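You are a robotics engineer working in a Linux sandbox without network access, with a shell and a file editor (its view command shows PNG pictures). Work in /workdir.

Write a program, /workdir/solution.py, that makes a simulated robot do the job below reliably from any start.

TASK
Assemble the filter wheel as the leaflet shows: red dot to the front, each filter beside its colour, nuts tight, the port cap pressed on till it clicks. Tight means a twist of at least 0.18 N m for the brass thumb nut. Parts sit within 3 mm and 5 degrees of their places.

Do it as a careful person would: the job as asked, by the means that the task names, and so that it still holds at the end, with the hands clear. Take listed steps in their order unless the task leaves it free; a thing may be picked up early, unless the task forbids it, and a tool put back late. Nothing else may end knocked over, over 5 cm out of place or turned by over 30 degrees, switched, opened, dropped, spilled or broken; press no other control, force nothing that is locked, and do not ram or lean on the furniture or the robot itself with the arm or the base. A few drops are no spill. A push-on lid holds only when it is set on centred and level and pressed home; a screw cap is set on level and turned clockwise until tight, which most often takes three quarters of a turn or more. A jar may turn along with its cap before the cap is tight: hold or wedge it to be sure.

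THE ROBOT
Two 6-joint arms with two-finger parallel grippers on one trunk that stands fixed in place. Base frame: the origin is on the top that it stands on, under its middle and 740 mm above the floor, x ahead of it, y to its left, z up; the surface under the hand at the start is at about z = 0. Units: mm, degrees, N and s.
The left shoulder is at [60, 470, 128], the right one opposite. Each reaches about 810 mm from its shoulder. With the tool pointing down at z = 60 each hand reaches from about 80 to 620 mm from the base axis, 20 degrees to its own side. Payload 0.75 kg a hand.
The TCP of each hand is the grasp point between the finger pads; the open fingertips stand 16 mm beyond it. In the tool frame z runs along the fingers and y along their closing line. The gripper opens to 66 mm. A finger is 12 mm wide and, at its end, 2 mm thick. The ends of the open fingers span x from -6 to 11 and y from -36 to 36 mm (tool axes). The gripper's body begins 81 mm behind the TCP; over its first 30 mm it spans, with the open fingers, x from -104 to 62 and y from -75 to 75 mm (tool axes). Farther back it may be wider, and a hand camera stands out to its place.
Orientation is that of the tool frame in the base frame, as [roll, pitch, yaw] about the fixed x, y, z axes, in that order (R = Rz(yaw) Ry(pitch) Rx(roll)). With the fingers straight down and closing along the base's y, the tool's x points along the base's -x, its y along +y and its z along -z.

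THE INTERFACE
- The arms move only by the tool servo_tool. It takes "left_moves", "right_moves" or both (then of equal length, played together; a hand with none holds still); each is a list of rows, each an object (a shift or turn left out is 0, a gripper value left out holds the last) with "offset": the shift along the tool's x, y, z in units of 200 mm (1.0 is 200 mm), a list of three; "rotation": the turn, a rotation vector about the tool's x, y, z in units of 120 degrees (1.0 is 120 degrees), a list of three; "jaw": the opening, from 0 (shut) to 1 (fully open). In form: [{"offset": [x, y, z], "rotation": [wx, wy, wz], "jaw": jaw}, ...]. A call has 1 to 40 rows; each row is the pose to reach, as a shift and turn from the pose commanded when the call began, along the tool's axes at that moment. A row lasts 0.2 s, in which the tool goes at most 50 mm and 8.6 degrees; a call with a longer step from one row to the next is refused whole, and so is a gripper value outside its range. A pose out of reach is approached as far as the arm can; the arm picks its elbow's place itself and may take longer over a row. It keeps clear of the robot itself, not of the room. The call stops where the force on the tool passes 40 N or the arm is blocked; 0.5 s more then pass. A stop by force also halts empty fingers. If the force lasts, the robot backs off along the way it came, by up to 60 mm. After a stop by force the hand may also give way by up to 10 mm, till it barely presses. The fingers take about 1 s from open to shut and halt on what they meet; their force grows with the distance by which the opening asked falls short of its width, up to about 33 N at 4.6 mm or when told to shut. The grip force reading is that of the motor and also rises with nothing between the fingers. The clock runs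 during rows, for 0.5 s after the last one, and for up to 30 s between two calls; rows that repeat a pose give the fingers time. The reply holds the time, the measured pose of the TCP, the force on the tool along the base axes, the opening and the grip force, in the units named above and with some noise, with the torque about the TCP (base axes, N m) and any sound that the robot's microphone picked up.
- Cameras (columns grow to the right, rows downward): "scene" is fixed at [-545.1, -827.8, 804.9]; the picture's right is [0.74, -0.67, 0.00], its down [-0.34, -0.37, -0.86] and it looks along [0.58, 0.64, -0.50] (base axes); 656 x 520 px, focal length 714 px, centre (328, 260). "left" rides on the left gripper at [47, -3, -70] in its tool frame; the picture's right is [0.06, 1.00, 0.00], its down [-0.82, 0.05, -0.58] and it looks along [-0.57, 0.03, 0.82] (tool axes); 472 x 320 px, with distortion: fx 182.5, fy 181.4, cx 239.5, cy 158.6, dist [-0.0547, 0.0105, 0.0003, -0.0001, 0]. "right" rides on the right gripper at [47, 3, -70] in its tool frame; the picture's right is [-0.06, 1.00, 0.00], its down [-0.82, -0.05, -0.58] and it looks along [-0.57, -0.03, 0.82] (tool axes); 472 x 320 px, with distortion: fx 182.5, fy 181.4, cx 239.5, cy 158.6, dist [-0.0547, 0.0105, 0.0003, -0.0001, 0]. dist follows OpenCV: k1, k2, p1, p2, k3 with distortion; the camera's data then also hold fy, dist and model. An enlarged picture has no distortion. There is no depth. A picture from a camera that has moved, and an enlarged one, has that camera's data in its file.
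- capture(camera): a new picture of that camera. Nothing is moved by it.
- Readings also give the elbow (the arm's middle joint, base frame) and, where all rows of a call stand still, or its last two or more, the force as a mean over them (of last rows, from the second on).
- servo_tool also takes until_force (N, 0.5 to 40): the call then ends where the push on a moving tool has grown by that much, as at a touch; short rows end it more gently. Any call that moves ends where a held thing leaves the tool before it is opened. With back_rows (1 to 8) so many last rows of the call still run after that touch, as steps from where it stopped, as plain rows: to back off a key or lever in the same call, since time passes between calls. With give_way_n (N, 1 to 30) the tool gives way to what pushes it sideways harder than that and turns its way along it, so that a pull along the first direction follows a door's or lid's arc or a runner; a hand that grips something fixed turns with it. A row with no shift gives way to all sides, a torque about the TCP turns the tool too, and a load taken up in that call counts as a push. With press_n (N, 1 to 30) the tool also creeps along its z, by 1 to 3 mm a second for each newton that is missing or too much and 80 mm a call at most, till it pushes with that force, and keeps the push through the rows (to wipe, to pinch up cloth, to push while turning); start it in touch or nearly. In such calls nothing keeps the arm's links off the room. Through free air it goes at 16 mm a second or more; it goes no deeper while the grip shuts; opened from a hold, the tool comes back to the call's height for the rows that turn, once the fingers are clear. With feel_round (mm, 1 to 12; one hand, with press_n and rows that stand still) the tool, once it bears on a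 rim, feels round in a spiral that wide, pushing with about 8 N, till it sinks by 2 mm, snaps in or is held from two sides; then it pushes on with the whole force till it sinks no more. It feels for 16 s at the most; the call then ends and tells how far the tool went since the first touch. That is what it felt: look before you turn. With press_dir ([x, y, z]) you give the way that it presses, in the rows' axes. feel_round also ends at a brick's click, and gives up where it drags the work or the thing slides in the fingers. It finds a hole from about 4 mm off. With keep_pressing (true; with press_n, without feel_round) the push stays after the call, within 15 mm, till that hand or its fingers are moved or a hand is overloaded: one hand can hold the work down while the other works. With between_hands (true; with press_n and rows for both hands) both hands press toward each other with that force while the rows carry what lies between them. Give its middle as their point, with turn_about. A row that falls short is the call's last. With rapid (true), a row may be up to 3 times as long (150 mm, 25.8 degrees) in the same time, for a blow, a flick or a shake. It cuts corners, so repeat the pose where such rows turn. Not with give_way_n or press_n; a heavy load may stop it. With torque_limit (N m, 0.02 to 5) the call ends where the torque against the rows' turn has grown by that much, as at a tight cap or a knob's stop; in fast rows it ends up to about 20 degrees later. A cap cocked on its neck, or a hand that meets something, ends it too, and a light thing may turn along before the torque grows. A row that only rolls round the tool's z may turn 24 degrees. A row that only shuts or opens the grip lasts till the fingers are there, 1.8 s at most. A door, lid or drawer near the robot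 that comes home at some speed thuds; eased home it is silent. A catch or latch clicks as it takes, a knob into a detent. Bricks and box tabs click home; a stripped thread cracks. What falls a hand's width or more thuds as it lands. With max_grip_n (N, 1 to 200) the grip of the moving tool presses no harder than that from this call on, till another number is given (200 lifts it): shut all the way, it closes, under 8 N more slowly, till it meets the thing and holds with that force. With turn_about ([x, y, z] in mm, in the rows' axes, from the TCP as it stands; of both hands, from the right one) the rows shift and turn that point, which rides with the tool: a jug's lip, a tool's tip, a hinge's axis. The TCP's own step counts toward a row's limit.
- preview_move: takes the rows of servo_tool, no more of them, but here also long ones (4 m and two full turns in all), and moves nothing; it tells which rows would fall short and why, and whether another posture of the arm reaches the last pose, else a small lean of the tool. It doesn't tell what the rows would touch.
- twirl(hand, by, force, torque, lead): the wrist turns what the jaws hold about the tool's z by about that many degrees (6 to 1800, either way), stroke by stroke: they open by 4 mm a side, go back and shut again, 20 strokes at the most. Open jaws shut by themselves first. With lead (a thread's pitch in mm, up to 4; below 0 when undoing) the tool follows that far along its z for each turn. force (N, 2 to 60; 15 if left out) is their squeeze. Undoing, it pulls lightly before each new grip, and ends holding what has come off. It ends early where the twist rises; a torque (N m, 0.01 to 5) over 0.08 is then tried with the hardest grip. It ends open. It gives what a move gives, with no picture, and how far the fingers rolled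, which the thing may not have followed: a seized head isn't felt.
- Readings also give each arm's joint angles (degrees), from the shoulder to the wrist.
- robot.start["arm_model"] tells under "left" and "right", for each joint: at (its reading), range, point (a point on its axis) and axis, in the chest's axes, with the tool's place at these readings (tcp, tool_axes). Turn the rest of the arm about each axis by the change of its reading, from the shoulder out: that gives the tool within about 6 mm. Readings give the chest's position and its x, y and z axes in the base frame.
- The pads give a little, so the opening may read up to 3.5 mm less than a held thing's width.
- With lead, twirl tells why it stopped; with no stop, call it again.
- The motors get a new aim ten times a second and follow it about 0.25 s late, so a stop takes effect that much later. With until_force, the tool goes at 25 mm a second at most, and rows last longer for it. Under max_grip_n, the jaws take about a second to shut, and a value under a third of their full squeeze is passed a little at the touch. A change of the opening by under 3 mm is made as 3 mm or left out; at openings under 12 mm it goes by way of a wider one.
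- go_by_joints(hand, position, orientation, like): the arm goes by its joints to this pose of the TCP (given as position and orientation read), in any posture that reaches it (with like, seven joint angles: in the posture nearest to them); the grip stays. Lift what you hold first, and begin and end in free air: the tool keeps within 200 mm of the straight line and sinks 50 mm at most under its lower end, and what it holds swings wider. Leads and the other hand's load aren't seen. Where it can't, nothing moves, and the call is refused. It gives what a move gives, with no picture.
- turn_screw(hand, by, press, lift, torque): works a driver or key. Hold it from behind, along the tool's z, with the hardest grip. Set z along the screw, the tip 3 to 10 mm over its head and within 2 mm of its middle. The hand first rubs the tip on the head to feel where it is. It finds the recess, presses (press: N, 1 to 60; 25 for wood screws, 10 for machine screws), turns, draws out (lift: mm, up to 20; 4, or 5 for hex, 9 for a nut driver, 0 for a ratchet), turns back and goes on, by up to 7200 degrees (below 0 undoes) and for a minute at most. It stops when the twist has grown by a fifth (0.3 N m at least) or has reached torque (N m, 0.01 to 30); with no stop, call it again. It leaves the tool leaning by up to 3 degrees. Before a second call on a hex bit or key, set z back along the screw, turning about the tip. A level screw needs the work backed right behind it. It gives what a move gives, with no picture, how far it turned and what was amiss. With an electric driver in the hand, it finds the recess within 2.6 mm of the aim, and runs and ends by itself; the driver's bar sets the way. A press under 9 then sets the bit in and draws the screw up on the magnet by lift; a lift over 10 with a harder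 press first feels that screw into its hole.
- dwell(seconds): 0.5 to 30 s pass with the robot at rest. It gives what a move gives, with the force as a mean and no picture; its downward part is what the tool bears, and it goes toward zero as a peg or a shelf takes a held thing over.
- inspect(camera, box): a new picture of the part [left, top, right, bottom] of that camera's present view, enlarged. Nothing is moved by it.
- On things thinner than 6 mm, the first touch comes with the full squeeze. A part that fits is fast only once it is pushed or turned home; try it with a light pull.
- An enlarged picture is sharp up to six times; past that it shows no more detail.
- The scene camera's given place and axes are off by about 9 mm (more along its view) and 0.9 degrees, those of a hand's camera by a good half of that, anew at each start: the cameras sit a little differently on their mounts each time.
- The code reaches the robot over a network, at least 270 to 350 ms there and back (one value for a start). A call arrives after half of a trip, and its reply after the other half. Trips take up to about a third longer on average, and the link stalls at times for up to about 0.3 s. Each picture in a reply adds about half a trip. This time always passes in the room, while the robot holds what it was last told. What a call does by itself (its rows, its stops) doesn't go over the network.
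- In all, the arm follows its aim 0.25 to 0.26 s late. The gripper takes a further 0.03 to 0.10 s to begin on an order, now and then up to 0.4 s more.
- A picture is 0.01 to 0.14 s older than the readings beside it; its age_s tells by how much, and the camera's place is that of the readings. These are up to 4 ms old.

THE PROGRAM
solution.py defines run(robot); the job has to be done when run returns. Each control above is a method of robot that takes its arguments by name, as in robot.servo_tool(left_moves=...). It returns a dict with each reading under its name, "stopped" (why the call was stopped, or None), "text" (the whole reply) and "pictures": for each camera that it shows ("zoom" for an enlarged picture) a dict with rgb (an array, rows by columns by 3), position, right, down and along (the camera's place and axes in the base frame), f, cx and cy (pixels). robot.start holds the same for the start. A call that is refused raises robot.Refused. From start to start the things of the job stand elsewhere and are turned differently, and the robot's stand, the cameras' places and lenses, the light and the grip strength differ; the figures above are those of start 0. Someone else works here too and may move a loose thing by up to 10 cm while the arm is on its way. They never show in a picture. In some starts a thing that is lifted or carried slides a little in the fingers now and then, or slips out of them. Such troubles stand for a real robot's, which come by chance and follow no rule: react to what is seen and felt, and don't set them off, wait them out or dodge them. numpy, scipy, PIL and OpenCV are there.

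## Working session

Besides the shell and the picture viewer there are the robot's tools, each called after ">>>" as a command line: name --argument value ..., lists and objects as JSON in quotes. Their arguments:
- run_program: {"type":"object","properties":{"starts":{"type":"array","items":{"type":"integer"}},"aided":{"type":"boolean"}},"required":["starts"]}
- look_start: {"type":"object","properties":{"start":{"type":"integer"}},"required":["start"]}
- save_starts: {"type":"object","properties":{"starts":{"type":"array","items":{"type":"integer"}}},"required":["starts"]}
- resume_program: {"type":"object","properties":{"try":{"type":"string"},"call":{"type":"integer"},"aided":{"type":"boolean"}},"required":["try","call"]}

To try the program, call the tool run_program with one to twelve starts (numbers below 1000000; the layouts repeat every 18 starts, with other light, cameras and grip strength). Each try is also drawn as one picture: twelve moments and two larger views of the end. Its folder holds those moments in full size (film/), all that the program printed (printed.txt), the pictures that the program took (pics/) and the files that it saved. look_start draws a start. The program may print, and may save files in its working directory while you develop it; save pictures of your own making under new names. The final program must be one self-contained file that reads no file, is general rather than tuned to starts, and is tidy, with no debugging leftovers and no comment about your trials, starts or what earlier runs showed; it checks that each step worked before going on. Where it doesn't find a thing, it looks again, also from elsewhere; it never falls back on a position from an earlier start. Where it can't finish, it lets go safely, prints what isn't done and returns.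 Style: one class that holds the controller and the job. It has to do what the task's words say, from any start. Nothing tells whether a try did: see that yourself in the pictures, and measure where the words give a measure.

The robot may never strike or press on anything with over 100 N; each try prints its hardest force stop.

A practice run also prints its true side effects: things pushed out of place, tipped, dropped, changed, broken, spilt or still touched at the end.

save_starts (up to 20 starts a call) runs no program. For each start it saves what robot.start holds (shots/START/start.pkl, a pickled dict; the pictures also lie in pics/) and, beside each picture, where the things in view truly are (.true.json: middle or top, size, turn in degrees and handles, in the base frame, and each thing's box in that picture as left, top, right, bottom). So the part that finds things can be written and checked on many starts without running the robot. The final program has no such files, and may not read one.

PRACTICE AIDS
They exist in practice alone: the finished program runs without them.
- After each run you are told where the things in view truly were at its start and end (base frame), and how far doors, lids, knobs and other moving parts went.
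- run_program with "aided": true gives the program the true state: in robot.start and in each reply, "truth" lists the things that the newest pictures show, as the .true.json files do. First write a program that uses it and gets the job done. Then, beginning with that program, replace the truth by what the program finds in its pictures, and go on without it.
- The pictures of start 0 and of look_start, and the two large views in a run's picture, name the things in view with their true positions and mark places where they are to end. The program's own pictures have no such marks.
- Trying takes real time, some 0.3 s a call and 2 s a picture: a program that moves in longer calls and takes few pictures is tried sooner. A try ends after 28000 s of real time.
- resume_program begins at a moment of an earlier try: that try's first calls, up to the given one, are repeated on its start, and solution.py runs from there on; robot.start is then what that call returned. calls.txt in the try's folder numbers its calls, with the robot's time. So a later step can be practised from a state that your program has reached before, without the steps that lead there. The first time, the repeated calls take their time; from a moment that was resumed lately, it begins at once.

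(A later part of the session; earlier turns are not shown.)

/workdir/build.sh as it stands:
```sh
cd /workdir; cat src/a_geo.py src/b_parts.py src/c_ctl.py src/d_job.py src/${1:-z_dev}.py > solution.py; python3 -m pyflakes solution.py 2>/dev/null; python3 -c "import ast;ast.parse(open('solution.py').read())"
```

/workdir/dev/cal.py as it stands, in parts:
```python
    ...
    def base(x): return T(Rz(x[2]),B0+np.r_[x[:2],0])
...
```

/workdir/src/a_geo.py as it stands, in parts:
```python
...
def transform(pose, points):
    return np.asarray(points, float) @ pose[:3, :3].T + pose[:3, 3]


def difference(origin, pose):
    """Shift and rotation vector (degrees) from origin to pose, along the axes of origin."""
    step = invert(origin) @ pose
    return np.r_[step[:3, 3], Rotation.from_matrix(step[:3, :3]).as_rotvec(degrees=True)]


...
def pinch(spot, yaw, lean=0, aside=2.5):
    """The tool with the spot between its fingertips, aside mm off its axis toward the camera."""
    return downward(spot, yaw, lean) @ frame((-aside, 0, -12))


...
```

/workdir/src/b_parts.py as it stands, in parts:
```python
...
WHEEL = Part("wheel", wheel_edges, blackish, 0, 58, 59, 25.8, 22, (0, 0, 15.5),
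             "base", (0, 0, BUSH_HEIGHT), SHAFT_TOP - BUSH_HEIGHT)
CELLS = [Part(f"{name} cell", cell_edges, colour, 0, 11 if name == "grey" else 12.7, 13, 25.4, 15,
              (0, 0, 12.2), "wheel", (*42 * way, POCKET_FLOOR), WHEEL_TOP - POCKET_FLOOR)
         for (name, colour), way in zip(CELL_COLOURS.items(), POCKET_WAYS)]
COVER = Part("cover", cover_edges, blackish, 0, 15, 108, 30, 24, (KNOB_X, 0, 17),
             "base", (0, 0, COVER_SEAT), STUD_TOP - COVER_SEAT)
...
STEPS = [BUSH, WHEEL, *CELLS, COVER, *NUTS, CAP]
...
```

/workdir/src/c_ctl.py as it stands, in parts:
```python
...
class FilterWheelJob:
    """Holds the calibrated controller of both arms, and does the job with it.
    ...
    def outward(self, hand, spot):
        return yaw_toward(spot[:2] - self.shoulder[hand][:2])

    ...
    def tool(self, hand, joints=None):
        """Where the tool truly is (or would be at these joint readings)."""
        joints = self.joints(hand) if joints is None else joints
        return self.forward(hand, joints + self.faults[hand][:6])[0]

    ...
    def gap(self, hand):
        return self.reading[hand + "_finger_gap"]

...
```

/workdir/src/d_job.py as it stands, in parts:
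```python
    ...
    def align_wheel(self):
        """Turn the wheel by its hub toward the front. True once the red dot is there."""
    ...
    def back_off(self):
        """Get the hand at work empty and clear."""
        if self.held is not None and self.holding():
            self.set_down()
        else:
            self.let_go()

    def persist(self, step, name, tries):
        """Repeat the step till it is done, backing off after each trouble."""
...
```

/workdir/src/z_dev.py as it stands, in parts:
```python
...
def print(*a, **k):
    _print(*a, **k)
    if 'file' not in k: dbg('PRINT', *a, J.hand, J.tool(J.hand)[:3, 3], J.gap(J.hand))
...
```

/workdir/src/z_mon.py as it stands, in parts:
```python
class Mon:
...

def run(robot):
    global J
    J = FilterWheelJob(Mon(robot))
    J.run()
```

>>> run_program --starts '[348,366,384,402]' --aided true

```text
start 348: the program ran to its end; ended at 1570 s after 879 calls; force stops 0; side effects: none; picture: runs/041_start348/film.png
truly, at the start (base frame, mm): thrust bush middle [318.0, -403.0, 5.0], turned 160.0 degrees; pocket wheel middle [290.0, -253.0, 11.0], turned -165.0 degrees; red filter cell middle [446.0, -291.0, 8.0], turned -171.0 degrees; orange filter cell middle [87.0, -238.0, 8.0], turned -10.0 degrees; yellow filter cell middle [400.0, -288.0, 8.0], turned -179.0 degrees; green filter cell middle [271.0, -395.0, 8.0], turned 148.0 degrees; teal filter cell middle [87.0, -161.0, 8.0], turned 173.0 degrees; blue filter cell middle [442.0, -104.0, 8.0], turned 37.0 degrees; purple filter cell middle [432.0, -28.0, 8.0], turned 21.0 degrees; grey filter cell middle [171.0, -137.0, 8.0], turned -96.0 degrees; clear wheel cover middle [167.0, 178.0, 13.0], turned -105.0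 degrees; brass thumb nut middle [415.0, 72.0, 7.0], turned 13.0 degrees; brass thumb nut middle [363.0, 154.0, 7.0], turned -117.0 degrees; brass thumb nut middle [349.0, 269.0, 7.0], turned -104.0 degrees; port cap middle [447.0, 173.0, 6.0], turned -63.0 degrees; beam splitter head middle [310.0, 405.0, 21.0], turned -90.0 degrees
truly, at the end (base frame, mm): pocket wheel middle [305.0, -25.0, 47.0], turned -90.0 degrees; red filter cell middle [263.0, -25.0, 46.0], turned -129.0 degrees; orange filter cell middle [276.0, -55.0, 46.0], turned -32.0 degrees; yellow filter cell middle [305.0, -67.0, 46.0], turned 91.0 degrees; green filter cell middle [335.0, -55.0, 46.0], turned 150.0 degrees; teal filter cell middle [347.0, -25.0, 46.0], turned 73.0 degrees; blue filter cell middle [335.0, 4.0, 46.0], turned 177.0 degrees; purple filter cell middle [305.0, 17.0, 46.0], turned 73.0 degrees; grey filter cell middle [275.0, 4.0, 46.0], turned -97.0 degrees; clear wheel cover middle [306.0, -24.0, 75.0], turned -90.0 degrees; brass thumb nut middle [243.0, -87.0, 73.0], turned -40.0 degrees; brass thumb nut middle [243.0, 37.0, 73.0], turned 172.0 degrees; brass thumb nut middle [373.0, -25.0, 73.0], turned 52.0 degrees; port cap middle [262.0, -24.0, 75.0], turned -15.0 degrees; diode laser head middle [224.0, 405.0, 21.0], turned -90.0 degrees; beam splitter head middle [310.0, 405.0, 21.0], turned -90.0 degrees
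The filter wheel is assembled.

start 366: the program ran to its end; ended at 1656 s after 923 calls; force stops 0; side effects: none; picture: runs/041_start366/film.png
truly, at the start (base frame, mm): thrust bush middle [318.0, -403.0, 5.0], turned 159.0 degrees; pocket wheel middle [289.0, -253.0, 11.0], turned -165.0 degrees; red filter cell middle [446.0, -291.0, 8.0], turned -171.0 degrees; orange filter cell middle [87.0, -238.0, 8.0], turned -10.0 degrees; yellow filter cell middle [400.0, -288.0, 8.0], turned -179.0 degrees; green filter cell middle [271.0, -395.0, 8.0], turned 148.0 degrees; teal filter cell middle [87.0, -161.0, 8.0], turned 173.0 degrees; blue filter cell middle [442.0, -105.0, 8.0], turned 37.0 degrees; purple filter cell middle [432.0, -28.0, 8.0], turned 21.0 degrees; grey filter cell middle [170.0, -137.0, 8.0], turned -96.0 degrees; clear wheel cover middle [167.0, 178.0, 13.0], turned -105.0 degrees; brass thumb nut middle [415.0, 72.0, 7.0], turned 13.0 degrees; brass thumb nut middle [363.0, 154.0, 7.0], turned -117.0 degrees; brass thumb nut middle [349.0, 269.0, 7.0], turned -104.0 degrees; port cap middle [447.0, 173.0, 6.0], turned -63.0 degrees; mirror head middle [396.0, 405.0, 23.0], turned -90.0 degrees
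truly, at the end (base frame, mm): pocket wheel middle [305.0, -25.0, 47.0], turned -91.0 degrees; red filter cell middle [263.0, -25.0, 46.0], turned -83.0 degrees; orange filter cell middle [276.0, -54.0, 46.0], turned -100.0 degrees; yellow filter cell middle [305.0, -67.0, 46.0], turned -126.0 degrees; green filter cell middle [335.0, -55.0, 46.0], turned 139.0 degrees; teal filter cell middle [347.0, -25.0, 46.0], turned 43.0 degrees; blue filter cell middle [335.0, 4.0, 46.0], turned 127.0 degrees; purple filter cell middle [305.0, 17.0, 46.0], turned 70.0 degrees; grey filter cell middle [276.0, 5.0, 46.0], turned -176.0 degrees; clear wheel cover middle [306.0, -24.0, 75.0], turned -90.0 degrees; brass thumb nut middle [243.0, 37.0, 73.0], turned 59.0 degrees; brass thumb nut middle [373.0, -25.0, 73.0], turned -68.0 degrees; brass thumb nut middle [243.0, -87.0, 73.0], turned 152.0 degrees; port cap middle [262.0, -24.0, 75.0], turned -44.0 degrees; diode laser head middle [224.0, 405.0, 21.0], turned -90.0 degrees; beam splitter head middle [310.0, 405.0, 21.0], turned -90.0 degrees
fitting the back nut: it has slipped out of the fingers
The filter wheel is assembled.

start 384: the program ran to its end; ended at 1521 s after 834 calls; force stops 0; side effects: none; picture: runs/041_start384/film.png
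truly, at the start (base frame, mm): thrust bush middle [318.0, -403.0, 5.0], turned 159.0 degrees; pocket wheel middle [289.0, -253.0, 11.0], turned -165.0 degrees; red filter cell middle [446.0, -291.0, 8.0], turned -171.0 degrees; orange filter cell middle [87.0, -238.0, 8.0], turned -10.0 degrees; yellow filter cell middle [400.0, -288.0, 8.0], turned -179.0 degrees; green filter cell middle [271.0, -395.0, 8.0], turned 148.0 degrees; teal filter cell middle [87.0, -161.0, 8.0], turned 173.0 degrees; blue filter cell middle [442.0, -105.0, 8.0], turned 37.0 degrees; purple filter cell middle [432.0, -28.0, 8.0], turned 21.0 degrees; grey filter cell middle [170.0, -137.0, 8.0], turned -96.0 degrees; clear wheel cover middle [167.0, 178.0, 13.0], turned -105.0 degrees; brass thumb nut middle [415.0, 72.0, 7.0], turned 13.0 degrees; brass thumb nut middle [363.0, 154.0, 7.0], turned -117.0 degrees; brass thumb nut middle [349.0, 269.0, 7.0], turned -104.0 degrees; port cap middle [447.0, 173.0, 6.0], turned -63.0 degrees; mirror head middle [396.0, 405.0, 23.0], turned -90.0 degrees
truly, at the end (base frame, mm): pocket wheel middle [305.0, -25.0, 47.0], turned -90.0 degrees; red filter cell middle [264.0, -26.0, 46.0], turned -122.0 degrees; orange filter cell middle [276.0, -55.0, 46.0], turned -51.0 degrees; yellow filter cell middle [305.0, -67.0, 46.0], turned -118.0 degrees; green filter cell middle [335.0, -55.0, 46.0], turned 111.0 degrees; teal filter cell middle [347.0, -25.0, 46.0], turned 40.0 degrees; blue filter cell middle [335.0, 4.0, 46.0], turned -143.0 degrees; purple filter cell middle [305.0, 16.0, 46.0], turned -128.0 degrees; grey filter cell middle [276.0, 4.0, 46.0], turned -105.0 degrees; clear wheel cover middle [306.0, -25.0, 75.0], turned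 -90.0 degrees; brass thumb nut middle [243.0, -87.0, 73.0], turned 130.0 degrees; brass thumb nut middle [243.0, 37.0, 73.0], turned -135.0 degrees; brass thumb nut middle [373.0, -25.0, 73.0], turned 78.0 degrees; port cap middle [262.0, -25.0, 75.0], turned -23.0 degrees; diode laser head middle [224.0, 405.0, 21.0], turned -90.0 degrees; beam splitter head middle [310.0, 405.0, 21.0], turned -90.0 degrees
The filter wheel is assembled.

start 402: the program ran to its end; ended at 1507 s after 840 calls; force stops 0; side effects: none; picture: runs/041_start402/film.png
truly, at the start (base frame, mm): thrust bush middle [318.0, -403.0, 5.0], turned 160.0 degrees; pocket wheel middle [290.0, -253.0, 11.0], turned -165.0 degrees; red filter cell middle [446.0, -291.0, 8.0], turned -171.0 degrees; orange filter cell middle [87.0, -238.0, 8.0], turned -10.0 degrees; yellow filter cell middle [400.0, -288.0, 8.0], turned -179.0 degrees; green filter cell middle [271.0, -395.0, 8.0], turned 148.0 degrees; teal filter cell middle [87.0, -161.0, 8.0], turned 173.0 degrees; blue filter cell middle [442.0, -104.0, 8.0], turned 37.0 degrees; purple filter cell middle [432.0, -28.0, 8.0], turned 21.0 degrees; grey filter cell middle [171.0, -137.0, 8.0], turned -96.0 degrees; clear wheel cover middle [167.0, 178.0, 13.0], turned -105.0 degrees; brass thumb nut middle [415.0, 72.0, 7.0], turned 13.0 degrees; brass thumb nut middle [363.0, 154.0, 7.0], turned -117.0 degrees; brass thumb nut middle [349.0, 269.0, 7.0], turned -104.0 degrees; port cap middle [447.0, 173.0, 6.0], turned -63.0 degrees; mirror head middle [396.0, 405.0, 23.0], turned -90.0 degrees
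truly, at the end (base frame, mm): pocket wheel middle [305.0, -25.0, 47.0], turned -90.0 degrees; red filter cell middle [263.0, -25.0, 46.0], turned 157.0 degrees; orange filter cell middle [276.0, -55.0, 46.0], turned -59.0 degrees; yellow filter cell middle [306.0, -67.0, 46.0], turned 161.0 degrees; green filter cell middle [335.0, -54.0, 46.0], turned 109.0 degrees; teal filter cell middle [347.0, -24.0, 46.0], turned 44.0 degrees; blue filter cell middle [335.0, 5.0, 46.0], turned 177.0 degrees; purple filter cell middle [305.0, 17.0, 46.0], turned 27.0 degrees; grey filter cell middle [275.0, 5.0, 46.0], turned -75.0 degrees; clear wheel cover middle [306.0, -25.0, 75.0], turned -90.0 degrees; brass thumb nut middle [243.0, -87.0, 73.0], turned -65.0 degrees; brass thumb nut middle [243.0, 37.0, 73.0], turned -164.0 degrees; brass thumb nut middle [373.0, -25.0, 73.0], turned -93.0 degrees; port cap middle [262.0, -25.0, 75.0], turned -44.0 degrees; beam splitter head middle [310.0, 325.0, 21.0], turned -90.0 degrees; screen clip middle [225.0, 320.0, 13.0], turned -90.0 degrees
fitting the red cell: the fingers have not got it
The filter wheel is assembled.
```

```bash
cd /workdir && cp final_v5.py solution.py; for s in 348 366 384 402; do echo == $s; wc -l runs/041_start$s/mon.txt; head -40 runs/041_start$s/mon.txt | cut -c1-200; done
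```

```text
== 348
89 runs/041_start348/mon.txt
221 367.0 orange cell ['command', 'servo', 'follow', 'lower', 'insert', 'install'] [273.8, -63.1, 66.8] [-0.4, -2.9, 2.0] 
    wheel [305.0, -25.0, 47.0, -90.0, 0.0]->[305.0, -25.0, 47.0, -91.0, 1.0]
    red cell [264.0, -24.0, 46.0, -130.0, 0.0]->[263.0, -24.0, 45.0, -130.0, 1.0]
222 368.5 orange cell ['command', 'servo', 'follow', 'lower', 'insert', 'install'] [274.6, -63.2, 63.2] [1.9, 3.6, 4.1] 
    wheel [305.0, -25.0, 47.0, -91.0, 1.0]->[305.0, -25.0, 47.0, -89.0, 0.0]
    red cell [263.0, -24.0, 45.0, -130.0, 1.0]->[263.0, -26.0, 45.0, -129.0, 0.0]
224 370.8 orange cell ['command', 'servo', 'set_gap', 'let_go', 'insert', 'install'] [274.7, -63.5, 62.9] [2.0, 3.3, 0.4] 
    red cell [263.0, -26.0, 45.0, -129.0, 0.0]->[263.0, -26.0, 46.0, -128.0, 0.0]
256 421.3 yellow cell ['command', 'servo', 'follow', 'lower', 'insert', 'install'] [309.2, -74.7, 64.9] [1.6, 2.3, 3.5] 
    wheel [305.0, -25.0, 47.0, -89.0, 0.0]->[305.0, -25.0, 47.0, -89.0, 1.0]
    red cell [263.0, -26.0, 46.0, -128.0, 0.0]->[263.0, -26.0, 46.0, -128.0, 1.0]
    orange cell [275.0, -56.0, 46.0, -30.0, 0.0]->[276.0, -56.0, 45.0, -31.0, 1.0]
257 422.3 yellow cell ['command', 'servo', 'relax', 'let_go', 'insert', 'install'] [309.6, -74.6, 64.7] [4.4, 4.1, 4.1] 
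    wheel [305.0, -25.0, 47.0, -89.0, 1.0]->[305.0, -25.0, 47.0, -88.0, 2.0]
    red cell [263.0, -26.0, 46.0, -128.0, 1.0]->[263.0, -26.0, 46.0, -128.0, 2.0]
    orange cell [276.0, -56.0, 45.0, -31.0, 1.0]->[276.0, -56.0, 45.0, -30.0, 2.0]
258 423.6 yellow cell ['command', 'servo', 'set_gap', 'let_go', 'insert', 'install'] [310.0, -74.2, 64.3] [2.6, 4.5, 0.8] 
    wheel [305.0, -25.0, 47.0, -88.0, 2.0]->[305.0, -25.0, 47.0, -88.0, 0.0]
    red cell [263.0, -26.0, 46.0, -128.0, 2.0]->[263.0, -26.0, 46.0, -127.0, 0.0]
    orange cell [276.0, -56.0, 45.0, -30.0, 2.0]->[276.0, -56.0, 46.0, -30.0, 0.0]
311 506.8 teal cell ['command', 'servo', 'follow', 'lower', 'insert', 'install'] [348.8, -33.0, 65.4] [-4.3, -5.9, 0.2] 
    red cell [263.0, -26.0, 46.0, -127.0, 0.0]->[263.0, -25.0, 46.0, -130.0, 0.0]
    yellow cell [307.0, -66.0, 46.0, 93.0, 0.0]->[305.0, -67.0, 46.0, 91.0, 0.0]
312 508.3 teal cell ['command', 'servo', 'follow', 'lower', 'insert', 'install'] [349.3, -32.4, 63.8] [-0.8, -1.5, 5.1] 
    wheel [305.0, -25.0, 47.0, -88.0, 0.0]->[305.0, -25.0, 47.0, -90.0, 1.0]
    red cell [263.0, -25.0, 46.0, -130.0, 0.0]->[263.0, -25.0, 47.0, -129.0, 1.0]
    orange cell [276.0, -56.0, 46.0, -30.0, 0.0]->[275.0, -55.0, 47.0, -32.0, 1.0]
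    yellow cell [305.0, -67.0, 46.0, 91.0, 0.0]->[305.0, -67.0, 46.0, 91.0, 1.0]
    green cell [335.0, -55.0, 46.0, 151.0, 0.0]->[335.0, -55.0, 45.0, 150.0, 1.0]
313 509.3 teal cell ['command', 'servo', 'relax', 'let_go', 'insert', 'install'] [349.3, -32.3, 63.7] [1.9, 2.0, 4.5] 
    wheel [305.0, -25.0, 47.0, -90.0, 1.0]->[305.0, -25.0, 47.0, -90.0, 2.0]
    red cell [263.0, -25.0, 47.0, -129.0, 1.0]->[263.0, -25.0, 47.0, -129.0, 2.0]
    orange cell [275.0, -55.0, 47.0, -32.0, 1.0]->[275.0, -55.0, 47.0, -31.0, 2.0]
    yellow cell [305.0, -67.0, 46.0, 91.0, 1.0]->[305.0, -67.0, 46.0, 91.0, 2.0]
    green cell [335.0, -55.0, 45.0, 150.0, 1.0]->[335.0, -55.0, 45.0, 150.0, 2.0]
314 510.5 teal cell ['command', 'servo', 'set_gap', 'let_go', 'insert', 'install'] [349.4, -31.9, 63.7] [2.8, 4.3, 1.3] 
    wheel [305.0, -25.0, 47.0, -90.0, 2.0]->[305.0, -25.0, 47.0, -90.0, 0.0]
    red cell [263.0, -25.0, 47.0, -129.0, 2.0]->[263.0, -25.0, 46.0, -129.0, 0.0]
    orange cell [275.0, -55.0, 47.0, -31.0, 2.0]->[275.0, -55.0, 46.0, -32.0, 0.0]
    yellow cell [305.0, -67.0, 46.0, 91.0, 2.0]->[305.0, -67.0, 46.0, 91.0, 0.0]
== 366
130 runs/041_start366/mon.txt
215 354.6 orange cell ['command', 'servo', 'follow', 'lower', 'insert', 'install'] [277.0, -63.0, 68.0] [-1.5, -2.8, 2.5] 
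    wheel [305.0, -25.0, 47.0, -90.0, 0.0]->[305.0, -25.0, 47.0, -88.0, 1.0]
    red cell [262.0, -26.0, 46.0, -81.0, 0.0]->[263.0, -26.0, 45.0, -81.0, 1.0]
218 358.5 orange cell ['command', 'servo', 'set_gap', 'let_go', 'insert', 'install'] [278.6, -62.9, 64.7] [-0.9, 1.1, 0.0] 
    wheel [305.0, -25.0, 47.0, -88.0, 1.0]->[305.0, -25.0, 47.0, -88.0, 0.0]
    red cell [263.0, -26.0, 45.0, -81.0, 1.0]->[263.0, -26.0, 46.0, -80.0, 0.0]
246 405.1 yellow cell ['command', 'servo', 'follow', 'lower', 'insert', 'install'] [307.9, -75.7, 66.5] [-1.4, -1.0, 1.5] 
    bush [305.0, -25.0, 31.0, -90.0, 0.0]->[305.0, -25.0, 31.0, -89.0, 1.0]
    wheel [305.0, -25.0, 47.0, -88.0, 0.0]->[305.0, -25.0, 47.0, -89.0, 1.0]
    red cell [263.0, -26.0, 46.0, -80.0, 0.0]->[263.0, -26.0, 45.0, -81.0, 1.0]
    orange cell [277.0, -56.0, 46.0, -98.0, 0.0]->[276.0, -56.0, 45.0, -99.0, 1.0]
247 406.5 yellow cell ['command', 'servo', 'follow', 'lower', 'insert', 'install'] [307.8, -75.8, 62.6] [-0.2, -0.1, 4.5] 
    bush [305.0, -25.0, 31.0, -89.0, 1.0]->[305.0, -25.0, 31.0, -90.0, 0.0]
    red cell [263.0, -26.0, 45.0, -81.0, 1.0]->[263.0, -25.0, 46.0, -82.0, 1.0]
248 407.6 yellow cell ['command', 'servo', 'relax', 'let_go', 'insert', 'install'] [307.9, -75.8, 62.6] [-1.4, -2.3, 1.6] 
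    wheel [305.0, -25.0, 47.0, -89.0, 1.0]->[305.0, -25.0, 47.0, -90.0, 2.0]
    red cell [263.0, -25.0, 46.0, -82.0, 1.0]->[263.0, -25.0, 46.0, -82.0, 2.0]
    orange cell [276.0, -56.0, 45.0, -99.0, 1.0]->[276.0, -55.0, 45.0, -100.0, 2.0]
249 408.9 yellow cell ['command', 'servo', 'set_gap', 'let_go', 'insert', 'install'] [308.0, -75.9, 62.6] [-1.4, -2.4, -0.7] 
    wheel [305.0, -25.0, 47.0, -90.0, 2.0]->[305.0, -25.0, 47.0, -90.0, 0.0]
    red cell [263.0, -25.0, 46.0, -82.0, 2.0]->[263.0, -25.0, 46.0, -82.0, 0.0]
    orange cell [276.0, -55.0, 45.0, -100.0, 2.0]->[276.0, -55.0, 46.0, -100.0, 0.0]
277 456.0 green cell ['command', 'servo', 'follow', 'lower', 'insert', 'install'] [336.6, -61.2, 66.8] [-3.2, -2.6, 1.2] 
    wheel [305.0, -25.0, 47.0, -90.0, 0.0]->[305.0, -25.0, 47.0, -90.0, 2.0]
    red cell [263.0, -25.0, 46.0, -82.0, 0.0]->[263.0, -25.0, 46.0, -83.0, 2.0]
    orange cell [276.0, -55.0, 46.0, -100.0, 0.0]->[276.0, -55.0, 45.0, -100.0, 2.0]
    yellow cell [305.0, -67.0, 46.0, -126.0, 0.0]->[305.0, -67.0, 45.0, -126.0, 2.0]
278 457.6 green cell ['command', 'servo', 'follow', 'lower', 'insert', 'install'] [336.3, -61.4, 63.8] [1.8, 0.6, 3.9] 
    wheel [305.0, -25.0, 47.0, -90.0, 2.0]->[305.0, -25.0, 47.0, -90.0, 1.0]
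    red cell [263.0, -25.0, 46.0, -83.0, 2.0]->[263.0, -25.0, 46.0, -83.0, 1.0]
    orange cell [276.0, -55.0, 45.0, -100.0, 2.0]->[276.0, -55.0, 46.0, -100.0, 1.0]
    yellow cell [305.0, -67.0, 45.0, -126.0, 2.0]->[305.0, -67.0, 45.0, -126.0, 1.0]
279 458.6 green cell ['command', 'servo', 'relax', 'let_go', 'insert', 'install'] [336.2, -61.4, 64.0] [-3.6, -5.6, -1.1] 
    orange cell [276.0, -55.0, 46.0, -100.0, 1.0]->[275.0, -55.0, 45.0, -100.0, 1.0]
280 459.9 green cell ['command', 'servo', 'set_gap', 'let_go', 'insert', 'install'] [337.3, -61.0, 64.4] [0.2, 1.2, 1.3] 
    wheel [305.0, -25.0, 47.0, -90.0, 1.0]->[305.0, -25.0, 47.0, -91.0, 0.0]
    red cell [263.0, -25.0, 46.0, -83.0, 1.0]->[263.0, -25.0, 46.0, -83.0, 0.0]
    orange cell [275.0, -55.0, 45.0, -100.0, 1.0]->[275.0, -54.0, 46.0, -100.0, 0.0]
    yellow cell [305.0, -67.0, 45.0, -126.0, 1.0]->[305.0, -67.0, 46.0, -127.0, 0.0]
307 505.5 teal cell ['command', 'servo', 'line_up', 'insert', 'install'] [349.9, -35.4, 68.9] [-3.1, -3.2, -1.5] 
== 384
95 runs/041_start384/mon.txt
187 308.3 red cell ['command', 'servo', 'follow', 'lower', 'insert', 'install'] [264.6, -33.9, 63.3] [-2.2, -4.5, 2.6] 
    wheel [305.0, -25.0, 47.0, -90.0, 0.0]->[305.0, -25.0, 47.0, -89.0, 1.0]
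189 310.6 red cell ['command', 'servo', 'set_gap', 'let_go', 'insert', 'install'] [265.1, -34.1, 63.3] [0.1, -0.5, 0.1] 
    wheel [305.0, -25.0, 47.0, -89.0, 1.0]->[305.0, -25.0, 47.0, -89.0, 0.0]
254 423.0 yellow cell ['command', 'servo', 'follow', 'lower', 'insert', 'install'] [309.2, -75.7, 67.2] [-2.4, -2.2, 1.8] 
    wheel [305.0, -25.0, 47.0, -89.0, 0.0]->[305.0, -25.0, 47.0, -88.0, 1.0]
    red cell [264.0, -26.0, 46.0, -120.0, 0.0]->[263.0, -27.0, 45.0, -119.0, 1.0]
    orange cell [277.0, -56.0, 46.0, -49.0, 0.0]->[277.0, -56.0, 45.0, -49.0, 1.0]
255 424.4 yellow cell ['command', 'servo', 'follow', 'lower', 'insert', 'install'] [309.7, -75.1, 63.8] [-0.2, -0.1, 3.0] 
    red cell [263.0, -27.0, 45.0, -119.0, 1.0]->[264.0, -27.0, 46.0, -120.0, 1.0]
256 425.7 yellow cell ['command', 'servo', 'relax', 'let_go', 'insert', 'install'] [309.5, -75.3, 64.1] [-1.4, -0.8, 0.7] 
    wheel [305.0, -25.0, 47.0, -88.0, 1.0]->[305.0, -25.0, 47.0, -88.0, 0.0]
    red cell [264.0, -27.0, 46.0, -120.0, 1.0]->[264.0, -27.0, 46.0, -119.0, 0.0]
    orange cell [277.0, -56.0, 45.0, -49.0, 1.0]->[277.0, -56.0, 45.0, -49.0, 0.0]
257 426.9 yellow cell ['command', 'servo', 'set_gap', 'let_go', 'insert', 'install'] [309.6, -75.3, 64.1] [1.0, 0.4, 0.8] 
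    orange cell [277.0, -56.0, 45.0, -49.0, 0.0]->[277.0, -56.0, 46.0, -49.0, 0.0]
284 470.2 green cell ['command', 'servo', 'follow', 'lower', 'insert', 'install'] [335.7, -62.0, 65.5] [-4.0, -5.8, -0.3] 
    wheel [305.0, -25.0, 47.0, -88.0, 0.0]->[305.0, -25.0, 47.0, -91.0, 0.0]
    red cell [264.0, -27.0, 46.0, -119.0, 0.0]->[263.0, -25.0, 46.0, -122.0, 0.0]
    orange cell [277.0, -56.0, 46.0, -49.0, 0.0]->[275.0, -54.0, 46.0, -52.0, 0.0]
    yellow cell [307.0, -67.0, 46.0, -115.0, 0.0]->[305.0, -67.0, 46.0, -118.0, 0.0]
285 471.6 green cell ['command', 'servo', 'follow', 'lower', 'insert', 'install'] [336.1, -62.0, 62.2] [3.1, 3.0, 3.8] 
    wheel [305.0, -25.0, 47.0, -91.0, 0.0]->[305.0, -25.0, 47.0, -90.0, 2.0]
    red cell [263.0, -25.0, 46.0, -122.0, 0.0]->[263.0, -25.0, 47.0, -122.0, 2.0]
    orange cell [275.0, -54.0, 46.0, -52.0, 0.0]->[276.0, -55.0, 46.0, -51.0, 2.0]
    yellow cell [305.0, -67.0, 46.0, -118.0, 0.0]->[305.0, -67.0, 45.0, -118.0, 2.0]
287 473.9 green cell ['command', 'servo', 'set_gap', 'let_go', 'insert', 'install'] [336.1, -61.9, 62.2] [-0.1, -1.2, -1.6] 
    wheel [305.0, -25.0, 47.0, -90.0, 2.0]->[305.0, -25.0, 47.0, -90.0, 0.0]
    red cell [263.0, -25.0, 47.0, -122.0, 2.0]->[263.0, -25.0, 46.0, -122.0, 0.0]
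    orange cell [276.0, -55.0, 46.0, -51.0, 2.0]->[275.0, -54.0, 46.0, -51.0, 0.0]
    yellow cell [305.0, -67.0, 45.0, -118.0, 2.0]->[305.0, -67.0, 46.0, -118.0, 0.0]
317 524.4 teal cell ['command', 'servo', 'follow', 'lower', 'insert', 'install'] [350.1, -31.0, 66.3] [0.1, 1.1, 4.3] 
    wheel [305.0, -25.0, 47.0, -90.0, 0.0]->[305.0, -25.0, 47.0, -89.0, 1.0]
    red cell [263.0, -25.0, 46.0, -122.0, 0.0]->[264.0, -26.0, 46.0, -121.0, 1.0]
    orange cell [275.0, -54.0, 46.0, -51.0, 0.0]->[276.0, -55.0, 46.0, -50.0, 1.0]
    yellow cell [305.0, -67.0, 46.0, -118.0, 0.0]->[306.0, -67.0, 46.0, -117.0, 1.0]
    green cell [334.0, -55.0, 46.0, 110.0, 0.0]->[335.0, -54.0, 45.0, 112.0, 1.0]
319 526.9 teal cell ['command', 'servo', 'relax', 'let_go', 'insert', 'install'] [350.0, -30.5, 66.2] [-1.1, -2.7, -1.4] 
    wheel [305.0, -25.0, 47.0, -89.0, 1.0]->[305.0, -25.0, 47.0, -87.0, 0.0]
    red cell [264.0, -26.0, 46.0, -121.0, 1.0]->[263.0, -27.0, 46.0, -119.0, 0.0]
== 402
42 runs/041_start402/mon.txt
221 361.6 red cell ['command', 'servo', 'follow', 'lower', 'insert', 'install'] [266.3, -33.4, 68.2] [-3.5, -4.3, 1.0] 
    wheel [305.0, -25.0, 47.0, -90.0, 0.0]->[305.0, -25.0, 47.0, -89.0, 1.0]
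224 365.4 red cell ['command', 'servo', 'set_gap', 'let_go', 'insert', 'install'] [266.2, -33.8, 64.5] [-1.8, -3.2, 0.0] 
    wheel [305.0, -25.0, 47.0, -89.0, 1.0]->[305.0, -25.0, 47.0, -87.0, 0.0]
254 411.1 orange cell ['command', 'servo', 'follow', 'lower', 'insert', 'install'] [276.0, -63.7, 67.7] [-2.6, -4.7, 0.8] 
    wheel [305.0, -25.0, 47.0, -87.0, 0.0]->[305.0, -25.0, 47.0, -87.0, 1.0]
    red cell [263.0, -27.0, 46.0, 160.0, 0.0]->[263.0, -27.0, 45.0, 160.0, 1.0]
257 414.9 orange cell ['command', 'servo', 'set_gap', 'let_go', 'insert', 'install'] [275.8, -63.3, 64.1] [0.6, 1.4, 0.7] 
    wheel [305.0, -25.0, 47.0, -87.0, 1.0]->[305.0, -25.0, 47.0, -87.0, 0.0]
    red cell [263.0, -27.0, 45.0, 160.0, 1.0]->[263.0, -27.0, 46.0, 160.0, 0.0]
281 452.1 yellow cell ['command', 'servo', 'follow', 'lower', 'insert', 'install'] [311.0, -75.5, 65.4] [0.2, 1.9, 3.5] 
    orange cell [277.0, -56.0, 46.0, -56.0, 0.0]->[277.0, -57.0, 45.0, -55.0, 0.0]
283 454.4 yellow cell ['command', 'servo', 'set_gap', 'let_go', 'insert', 'install'] [311.8, -75.4, 65.4] [2.0, 2.4, 0.8] 
    orange cell [277.0, -57.0, 45.0, -55.0, 0.0]->[277.0, -57.0, 46.0, -55.0, 0.0]
344 555.2 teal cell ['command', 'servo', 'follow', 'lower', 'insert', 'install'] [349.3, -30.4, 62.3] [2.0, 4.4, 11.6] 
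    wheel [305.0, -25.0, 47.0, -87.0, 0.0]->[305.0, -25.0, 47.0, -87.0, 1.0]
    red cell [263.0, -27.0, 46.0, 160.0, 0.0]->[263.0, -27.0, 47.0, 160.0, 1.0]
    orange cell [277.0, -57.0, 46.0, -55.0, 0.0]->[277.0, -56.0, 46.0, -56.0, 1.0]
    yellow cell [308.0, -67.0, 46.0, 164.0, 0.0]->[307.0, -67.0, 46.0, 163.0, 1.0]
    green cell [336.0, -53.0, 46.0, 111.0, 0.0]->[336.0, -53.0, 45.0, 111.0, 1.0]
345 556.3 teal cell ['command', 'servo', 'relax', 'let_go', 'insert', 'install'] [349.4, -30.1, 62.4] [2.1, 3.5, 4.1] 
    red cell [263.0, -27.0, 47.0, 160.0, 1.0]->[263.0, -27.0, 46.0, 160.0, 1.0]
346 557.5 teal cell ['command', 'servo', 'set_gap', 'let_go', 'insert', 'install'] [349.4, -30.1, 62.4] [3.2, 4.2, -0.2] 
    wheel [305.0, -25.0, 47.0, -87.0, 1.0]->[305.0, -25.0, 47.0, -87.0, 0.0]
    red cell [263.0, -27.0, 46.0, 160.0, 1.0]->[263.0, -27.0, 46.0, 160.0, 0.0]
    orange cell [277.0, -56.0, 46.0, -56.0, 1.0]->[277.0, -56.0, 46.0, -56.0, 0.0]
    yellow cell [307.0, -67.0, 46.0, 163.0, 1.0]->[307.0, -67.0, 46.0, 163.0, 0.0]
    green cell [336.0, -53.0, 45.0, 111.0, 1.0]->[336.0, -53.0, 46.0, 111.0, 0.0]
375 603.6 blue cell ['command', 'servo', 'follow', 'lower', 'insert', 'install'] [333.5, -2.6, 67.2] [1.3, 2.2, 3.3] 
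    teal cell [347.0, -23.0, 46.0, 47.0, 0.0]->[347.0, -23.0, 45.0, 46.0, 0.0]
376 605.0 blue cell ['command', 'servo', 'follow', 'lower', 'insert', 'install'] [333.3, -2.5, 65.3] [0.7, 1.7, 2.6] 
    teal cell [347.0, -23.0, 45.0, 46.0, 0.0]->[347.0, -23.0, 46.0, 46.0, 0.0]
408 658.3 purple cell ['command', 'servo', 'follow', 'lower', 'insert', 'install'] [309.2, 8.3, 69.0] [-0.5, -0.5, 3.3] 
    red cell [263.0, -27.0, 46.0, 160.0, 0.0]->[263.0, -25.0, 46.0, 157.0, 0.0]
    orange cell [277.0, -56.0, 46.0, -56.0, 0.0]->[276.0, -55.0, 46.0, -59.0, 0.0]
    teal cell [347.0, -23.0, 46.0, 46.0, 0.0]->[347.0, -24.0, 45.0, 44.0, 0.0]
    blue cell [334.0, 6.0, 46.0, 179.0, 0.0]->[335.0, 5.0, 45.0, 178.0, 0.0]
409 659.3 purple cell ['command', 'servo', 'relax', 'let_go', 'insert', 'install'] [309.4, 8.0, 69.9] [-3.0, -5.2, -2.8] 
    wheel [305.0, -25.0, 47.0, -87.0, 0.0]->[305.0, -25.0, 47.0, -90.0, 0.0]
    yellow cell [307.0, -67.0, 46.0, 163.0, 0.0]->[305.0, -67.0, 46.0, 160.0, 0.0]
```

```bash
cd /workdir && for s in 348 366 384 402; do echo == $s; awk '/^[0-9]/{p=($3!~/red|orange|yellow|green|teal|blue|purple/)} p' runs/041_start$s/mon.txt | cut -c1-170 | awk '/^[0-9]/{p=($3!="grey")} p'; done
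```

```text
== 348
== 366
== 384
== 402
```

```bash
cd /workdir && python3 - <<'E'
s=open('src/z_mon.py').read()
s=s[:s.index('def run(robot)')]
s+='''def run(robot):
    global J
    J = FilterWheelJob(Mon(robot))
    J.persist(J.prepare, "finding the base", 3)
    for part in STEPS[:10]:
        if part is CELLS[0]: J.persist(J.align_wheel, "turning the wheel", 12)
        J.part, J.left_at = part, None
        J.persist(J.install, f"fitting the {part.name}", 14); J.fitted.append(part)
    J.part = COVER; base = J.carriers['base']; _yaw = yaw_of
    for k in range(16):
        print('TURN', k, J.robot.n, file=J.robot.log, flush=True)
        globals()['yaw_of'] = lambda p: _yaw(p) + (p is J.carriers['base']) * 1.6 * (-1) ** k
        J.tried = []
        try: J.align_wheel()
        except RuntimeError as e: print(k, e); J.back_off()
        print('   end', J.hand, difference(pinch(transform(J.carriers['wheel'], WHEEL.grip), _yaw(J.tool(J.hand))), J.tool(J.hand)).round(1), round(_yaw(J.tool(J.hand)) - J.outward(J.hand, base[:3, 3])), J.gap(J.hand), file=J.robot.log, flush=True)
'''
open('src/z_turn.py','w').write(s)
E
sh build.sh z_turn
```

```text
(no output)
```

>>> run_program --starts '[348,366,349,354]' --aided true

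```text
start 348: the program ran to its end; ended at 1087 s after 734 calls; force stops 0; side effects: none; picture: runs/042_start348/film.png
truly, at the start (base frame, mm): thrust bush middle [318.0, -403.0, 5.0], turned 160.0 degrees; pocket wheel middle [290.0, -253.0, 11.0], turned -165.0 degrees; red filter cell middle [446.0, -291.0, 8.0], turned -171.0 degrees; orange filter cell middle [87.0, -238.0, 8.0], turned -10.0 degrees; yellow filter cell middle [400.0, -288.0, 8.0], turned -179.0 degrees; green filter cell middle [271.0, -395.0, 8.0], turned 148.0 degrees; teal filter cell middle [87.0, -161.0, 8.0], turned 173.0 degrees; blue filter cell middle [442.0, -104.0, 8.0], turned 37.0 degrees; purple filter cell middle [432.0, -28.0, 8.0], turned 21.0 degrees; grey filter cell middle [171.0, -137.0, 8.0], turned -96.0 degrees; clear wheel cover middle [167.0, 178.0, 13.0], turned -105.0 degrees; brass thumb nut middle [415.0, 72.0, 7.0], turned 13.0 degrees; brass thumb nut middle [363.0, 154.0, 7.0], turned -117.0 degrees; brass thumb nut middle [349.0, 269.0, 7.0], turned -104.0 degrees; port cap middle [447.0, 173.0, 6.0], turned -63.0 degrees; beam splitter head middle [310.0, 405.0, 21.0], turned -90.0 degrees
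truly, at the end (base frame, mm): pocket wheel middle [305.0, -25.0, 47.0], turned -91.0 degrees; red filter cell middle [263.0, -24.0, 46.0], turned -52.0 degrees; orange filter cell middle [275.0, -54.0, 46.0], turned -41.0 degrees; yellow filter cell middle [304.0, -67.0, 46.0], turned 91.0 degrees; green filter cell middle [334.0, -55.0, 46.0], turned 128.0 degrees; teal filter cell middle [347.0, -25.0, 46.0], turned 60.0 degrees; blue filter cell middle [335.0, 4.0, 46.0], turned -160.0 degrees; purple filter cell middle [306.0, 17.0, 46.0], turned -113.0 degrees; grey filter cell middle [276.0, 5.0, 46.0], turned -157.0 degrees; clear wheel cover middle [167.0, 178.0, 13.0], turned -105.0 degrees; brass thumb nut middle [415.0, 72.0, 7.0], turned 13.0 degrees; brass thumb nut middle [363.0, 154.0, 7.0], turned -117.0 degrees; brass thumb nut middle [349.0, 269.0, 7.0], turned -104.0 degrees; port cap middle [447.0, 173.0, 6.0], turned -63.0 degrees; diode laser head middle [224.0, 405.0, 21.0], turned -90.0 degrees; beam splitter head middle [310.0, 405.0, 21.0], turned -90.0 degrees

start 366: the program ran to its end; ended at 1108 s after 738 calls; force stops 0; side effects: none; picture: runs/042_start366/film.png
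truly, at the start (base frame, mm): thrust bush middle [318.0, -403.0, 5.0], turned 159.0 degrees; pocket wheel middle [289.0, -253.0, 11.0], turned -165.0 degrees; red filter cell middle [446.0, -291.0, 8.0], turned -171.0 degrees; orange filter cell middle [87.0, -238.0, 8.0], turned -10.0 degrees; yellow filter cell middle [400.0, -288.0, 8.0], turned -179.0 degrees; green filter cell middle [271.0, -395.0, 8.0], turned 148.0 degrees; teal filter cell middle [87.0, -161.0, 8.0], turned 173.0 degrees; blue filter cell middle [442.0, -105.0, 8.0], turned 37.0 degrees; purple filter cell middle [432.0, -28.0, 8.0], turned 21.0 degrees; grey filter cell middle [170.0, -137.0, 8.0], turned -96.0 degrees; clear wheel cover middle [167.0, 178.0, 13.0], turned -105.0 degrees; brass thumb nut middle [415.0, 72.0, 7.0], turned 13.0 degrees; brass thumb nut middle [363.0, 154.0, 7.0], turned -117.0 degrees; brass thumb nut middle [349.0, 269.0, 7.0], turned -104.0 degrees; port cap middle [447.0, 173.0, 6.0], turned -63.0 degrees; mirror head middle [396.0, 405.0, 23.0], turned -90.0 degrees
truly, at the end (base frame, mm): pocket wheel middle [305.0, -25.0, 47.0], turned -92.0 degrees; red filter cell middle [263.0, -24.0, 46.0], turned -86.0 degrees; orange filter cell middle [275.0, -54.0, 46.0], turned -40.0 degrees; yellow filter cell middle [304.0, -67.0, 46.0], turned 87.0 degrees; green filter cell middle [334.0, -55.0, 46.0], turned 118.0 degrees; teal filter cell middle [347.0, -26.0, 46.0], turned 72.0 degrees; blue filter cell middle [336.0, 4.0, 46.0], turned 67.0 degrees; purple filter cell middle [306.0, 17.0, 46.0], turned -129.0 degrees; grey filter cell middle [276.0, 5.0, 46.0], turned -148.0 degrees; clear wheel cover middle [167.0, 178.0, 13.0], turned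 -105.0 degrees; brass thumb nut middle [415.0, 72.0, 7.0], turned 13.0 degrees; brass thumb nut middle [363.0, 154.0, 7.0], turned -117.0 degrees; brass thumb nut middle [349.0, 269.0, 7.0], turned -104.0 degrees; port cap middle [447.0, 173.0, 6.0], turned -63.0 degrees; diode laser head middle [224.0, 405.0, 21.0], turned -90.0 degrees; beam splitter head middle [310.0, 405.0, 21.0], turned -90.0 degrees
fitting the yellow cell: the fingers have not got it

start 349: the program ran to its end; ended at 981 s after 683 calls; force stops 0; side effects: none; picture: runs/042_start349/film.png
truly, at the start (base frame, mm): thrust bush middle [492.0, -393.0, 5.0], turned 82.0 degrees; pocket wheel middle [179.0, -180.0, 11.0], turned -52.0 degrees; red filter cell middle [392.0, -176.0, 8.0], turned 48.0 degrees; orange filter cell middle [137.0, -334.0, 8.0], turned 19.0 degrees; yellow filter cell middle [430.0, -252.0, 8.0], turned -161.0 degrees; green filter cell middle [159.0, 59.0, 8.0], turned -111.0 degrees; teal filter cell middle [223.0, -368.0, 8.0], turned -132.0 degrees; blue filter cell middle [440.0, -35.0, 8.0], turned 53.0 degrees; purple filter cell middle [341.0, -374.0, 8.0], turned -175.0 degrees; grey filter cell middle [390.0, 79.0, 8.0], turned -129.0 degrees; clear wheel cover middle [270.0, 175.0, 13.0], turned -92.0 degrees; brass thumb nut middle [423.0, 26.0, 7.0], turned 132.0 degrees; brass thumb nut middle [457.0, 120.0, 7.0], turned -106.0 degrees; brass thumb nut middle [424.0, 223.0, 7.0], turned -77.0 degrees; port cap middle [407.0, 173.0, 6.0], turned -98.0 degrees; mirror head middle [396.0, 405.0, 23.0], turned -90.0 degrees
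truly, at the end (base frame, mm): pocket wheel middle [305.0, -25.0, 47.0], turned -92.0 degrees; red filter cell middle [263.0, -24.0, 46.0], turned 46.0 degrees; orange filter cell middle [275.0, -54.0, 46.0], turned 98.0 degrees; yellow filter cell middle [304.0, -67.0, 46.0], turned -161.0 degrees; green filter cell middle [334.0, -55.0, 46.0], turned -92.0 degrees; teal filter cell middle [347.0, -26.0, 46.0], turned -136.0 degrees; blue filter cell middle [335.0, 4.0, 46.0], turned 131.0 degrees; purple filter cell middle [306.0, 17.0, 46.0], turned -145.0 degrees; grey filter cell middle [276.0, 6.0, 46.0], turned -9.0 degrees; clear wheel cover middle [270.0, 175.0, 13.0], turned -92.0 degrees; brass thumb nut middle [423.0, 26.0, 7.0], turned 132.0 degrees; brass thumb nut middle [457.0, 120.0, 7.0], turned -106.0 degrees; port cap middle [407.0, 173.0, 6.0], turned -98.0 degrees; diode laser head middle [224.0, 405.0, 21.0], turned -90.0 degrees; beam splitter head middle [310.0, 405.0, 21.0], turned -90.0 degrees; beam splitter head middle [310.0, 325.0, 21.0], turned -90.0 degrees

start 354: the program ran to its end; ended at 1088 s after 710 calls; force stops 0; side effects: none; picture: runs/042_start354/film.png
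truly, at the start (base frame, mm): thrust bush middle [443.0, -183.0, 5.0], turned 15.0 degrees; pocket wheel middle [206.0, -218.0, 11.0], turned -168.0 degrees; red filter cell middle [523.0, -455.0, 8.0], turned 67.0 degrees; orange filter cell middle [563.0, -341.0, 8.0], turned 84.0 degrees; yellow filter cell middle [345.0, -198.0, 8.0], turned 4.0 degrees; green filter cell middle [325.0, -321.0, 8.0], turned 131.0 degrees; teal filter cell middle [249.0, -323.0, 8.0], turned 114.0 degrees; blue filter cell middle [429.0, -51.0, 8.0], turned -38.0 degrees; purple filter cell middle [404.0, -251.0, 8.0], turned -83.0 degrees; grey filter cell middle [137.0, -58.0, 8.0], turned -173.0 degrees; clear wheel cover middle [229.0, 100.0, 13.0], turned -49.0 degrees; brass thumb nut middle [399.0, 81.0, 7.0], turned -30.0 degrees; brass thumb nut middle [412.0, 135.0, 7.0], turned 4.0 degrees; brass thumb nut middle [497.0, 176.0, 7.0], turned -69.0 degrees; port cap middle [465.0, 90.0, 6.0], turned -98.0 degrees; mirror head middle [396.0, 355.0, 23.0], turned -90.0 degrees
truly, at the end (base frame, mm): thrust bush middle [305.0, -75.0, 31.0], turned 75.0 degrees; pocket wheel middle [305.0, -75.0, 47.0], turned -91.0 degrees; red filter cell middle [263.0, -74.0, 46.0], turned 168.0 degrees; orange filter cell middle [275.0, -104.0, 46.0], turned -46.0 degrees; yellow filter cell middle [304.0, -117.0, 46.0], turned -88.0 degrees; green filter cell middle [334.0, -105.0, 46.0], turned 120.0 degrees; teal filter cell middle [347.0, -76.0, 46.0], turned -174.0 degrees; blue filter cell middle [335.0, -46.0, 46.0], turned -29.0 degrees; purple filter cell middle [306.0, -33.0, 46.0], turned -103.0 degrees; grey filter cell middle [276.0, -45.0, 46.0], turned -167.0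 degrees; clear wheel cover middle [229.0, 100.0, 13.0], turned -49.0 degrees; brass thumb nut middle [399.0, 81.0, 7.0], turned -30.0 degrees; brass thumb nut middle [412.0, 135.0, 7.0], turned 4.0 degrees; brass thumb nut middle [497.0, 176.0, 7.0], turned -69.0 degrees; port cap middle [465.0, 90.0, 6.0], turned -98.0 degrees; mirror head middle [396.0, 355.0, 23.0], turned -90.0 degrees
```

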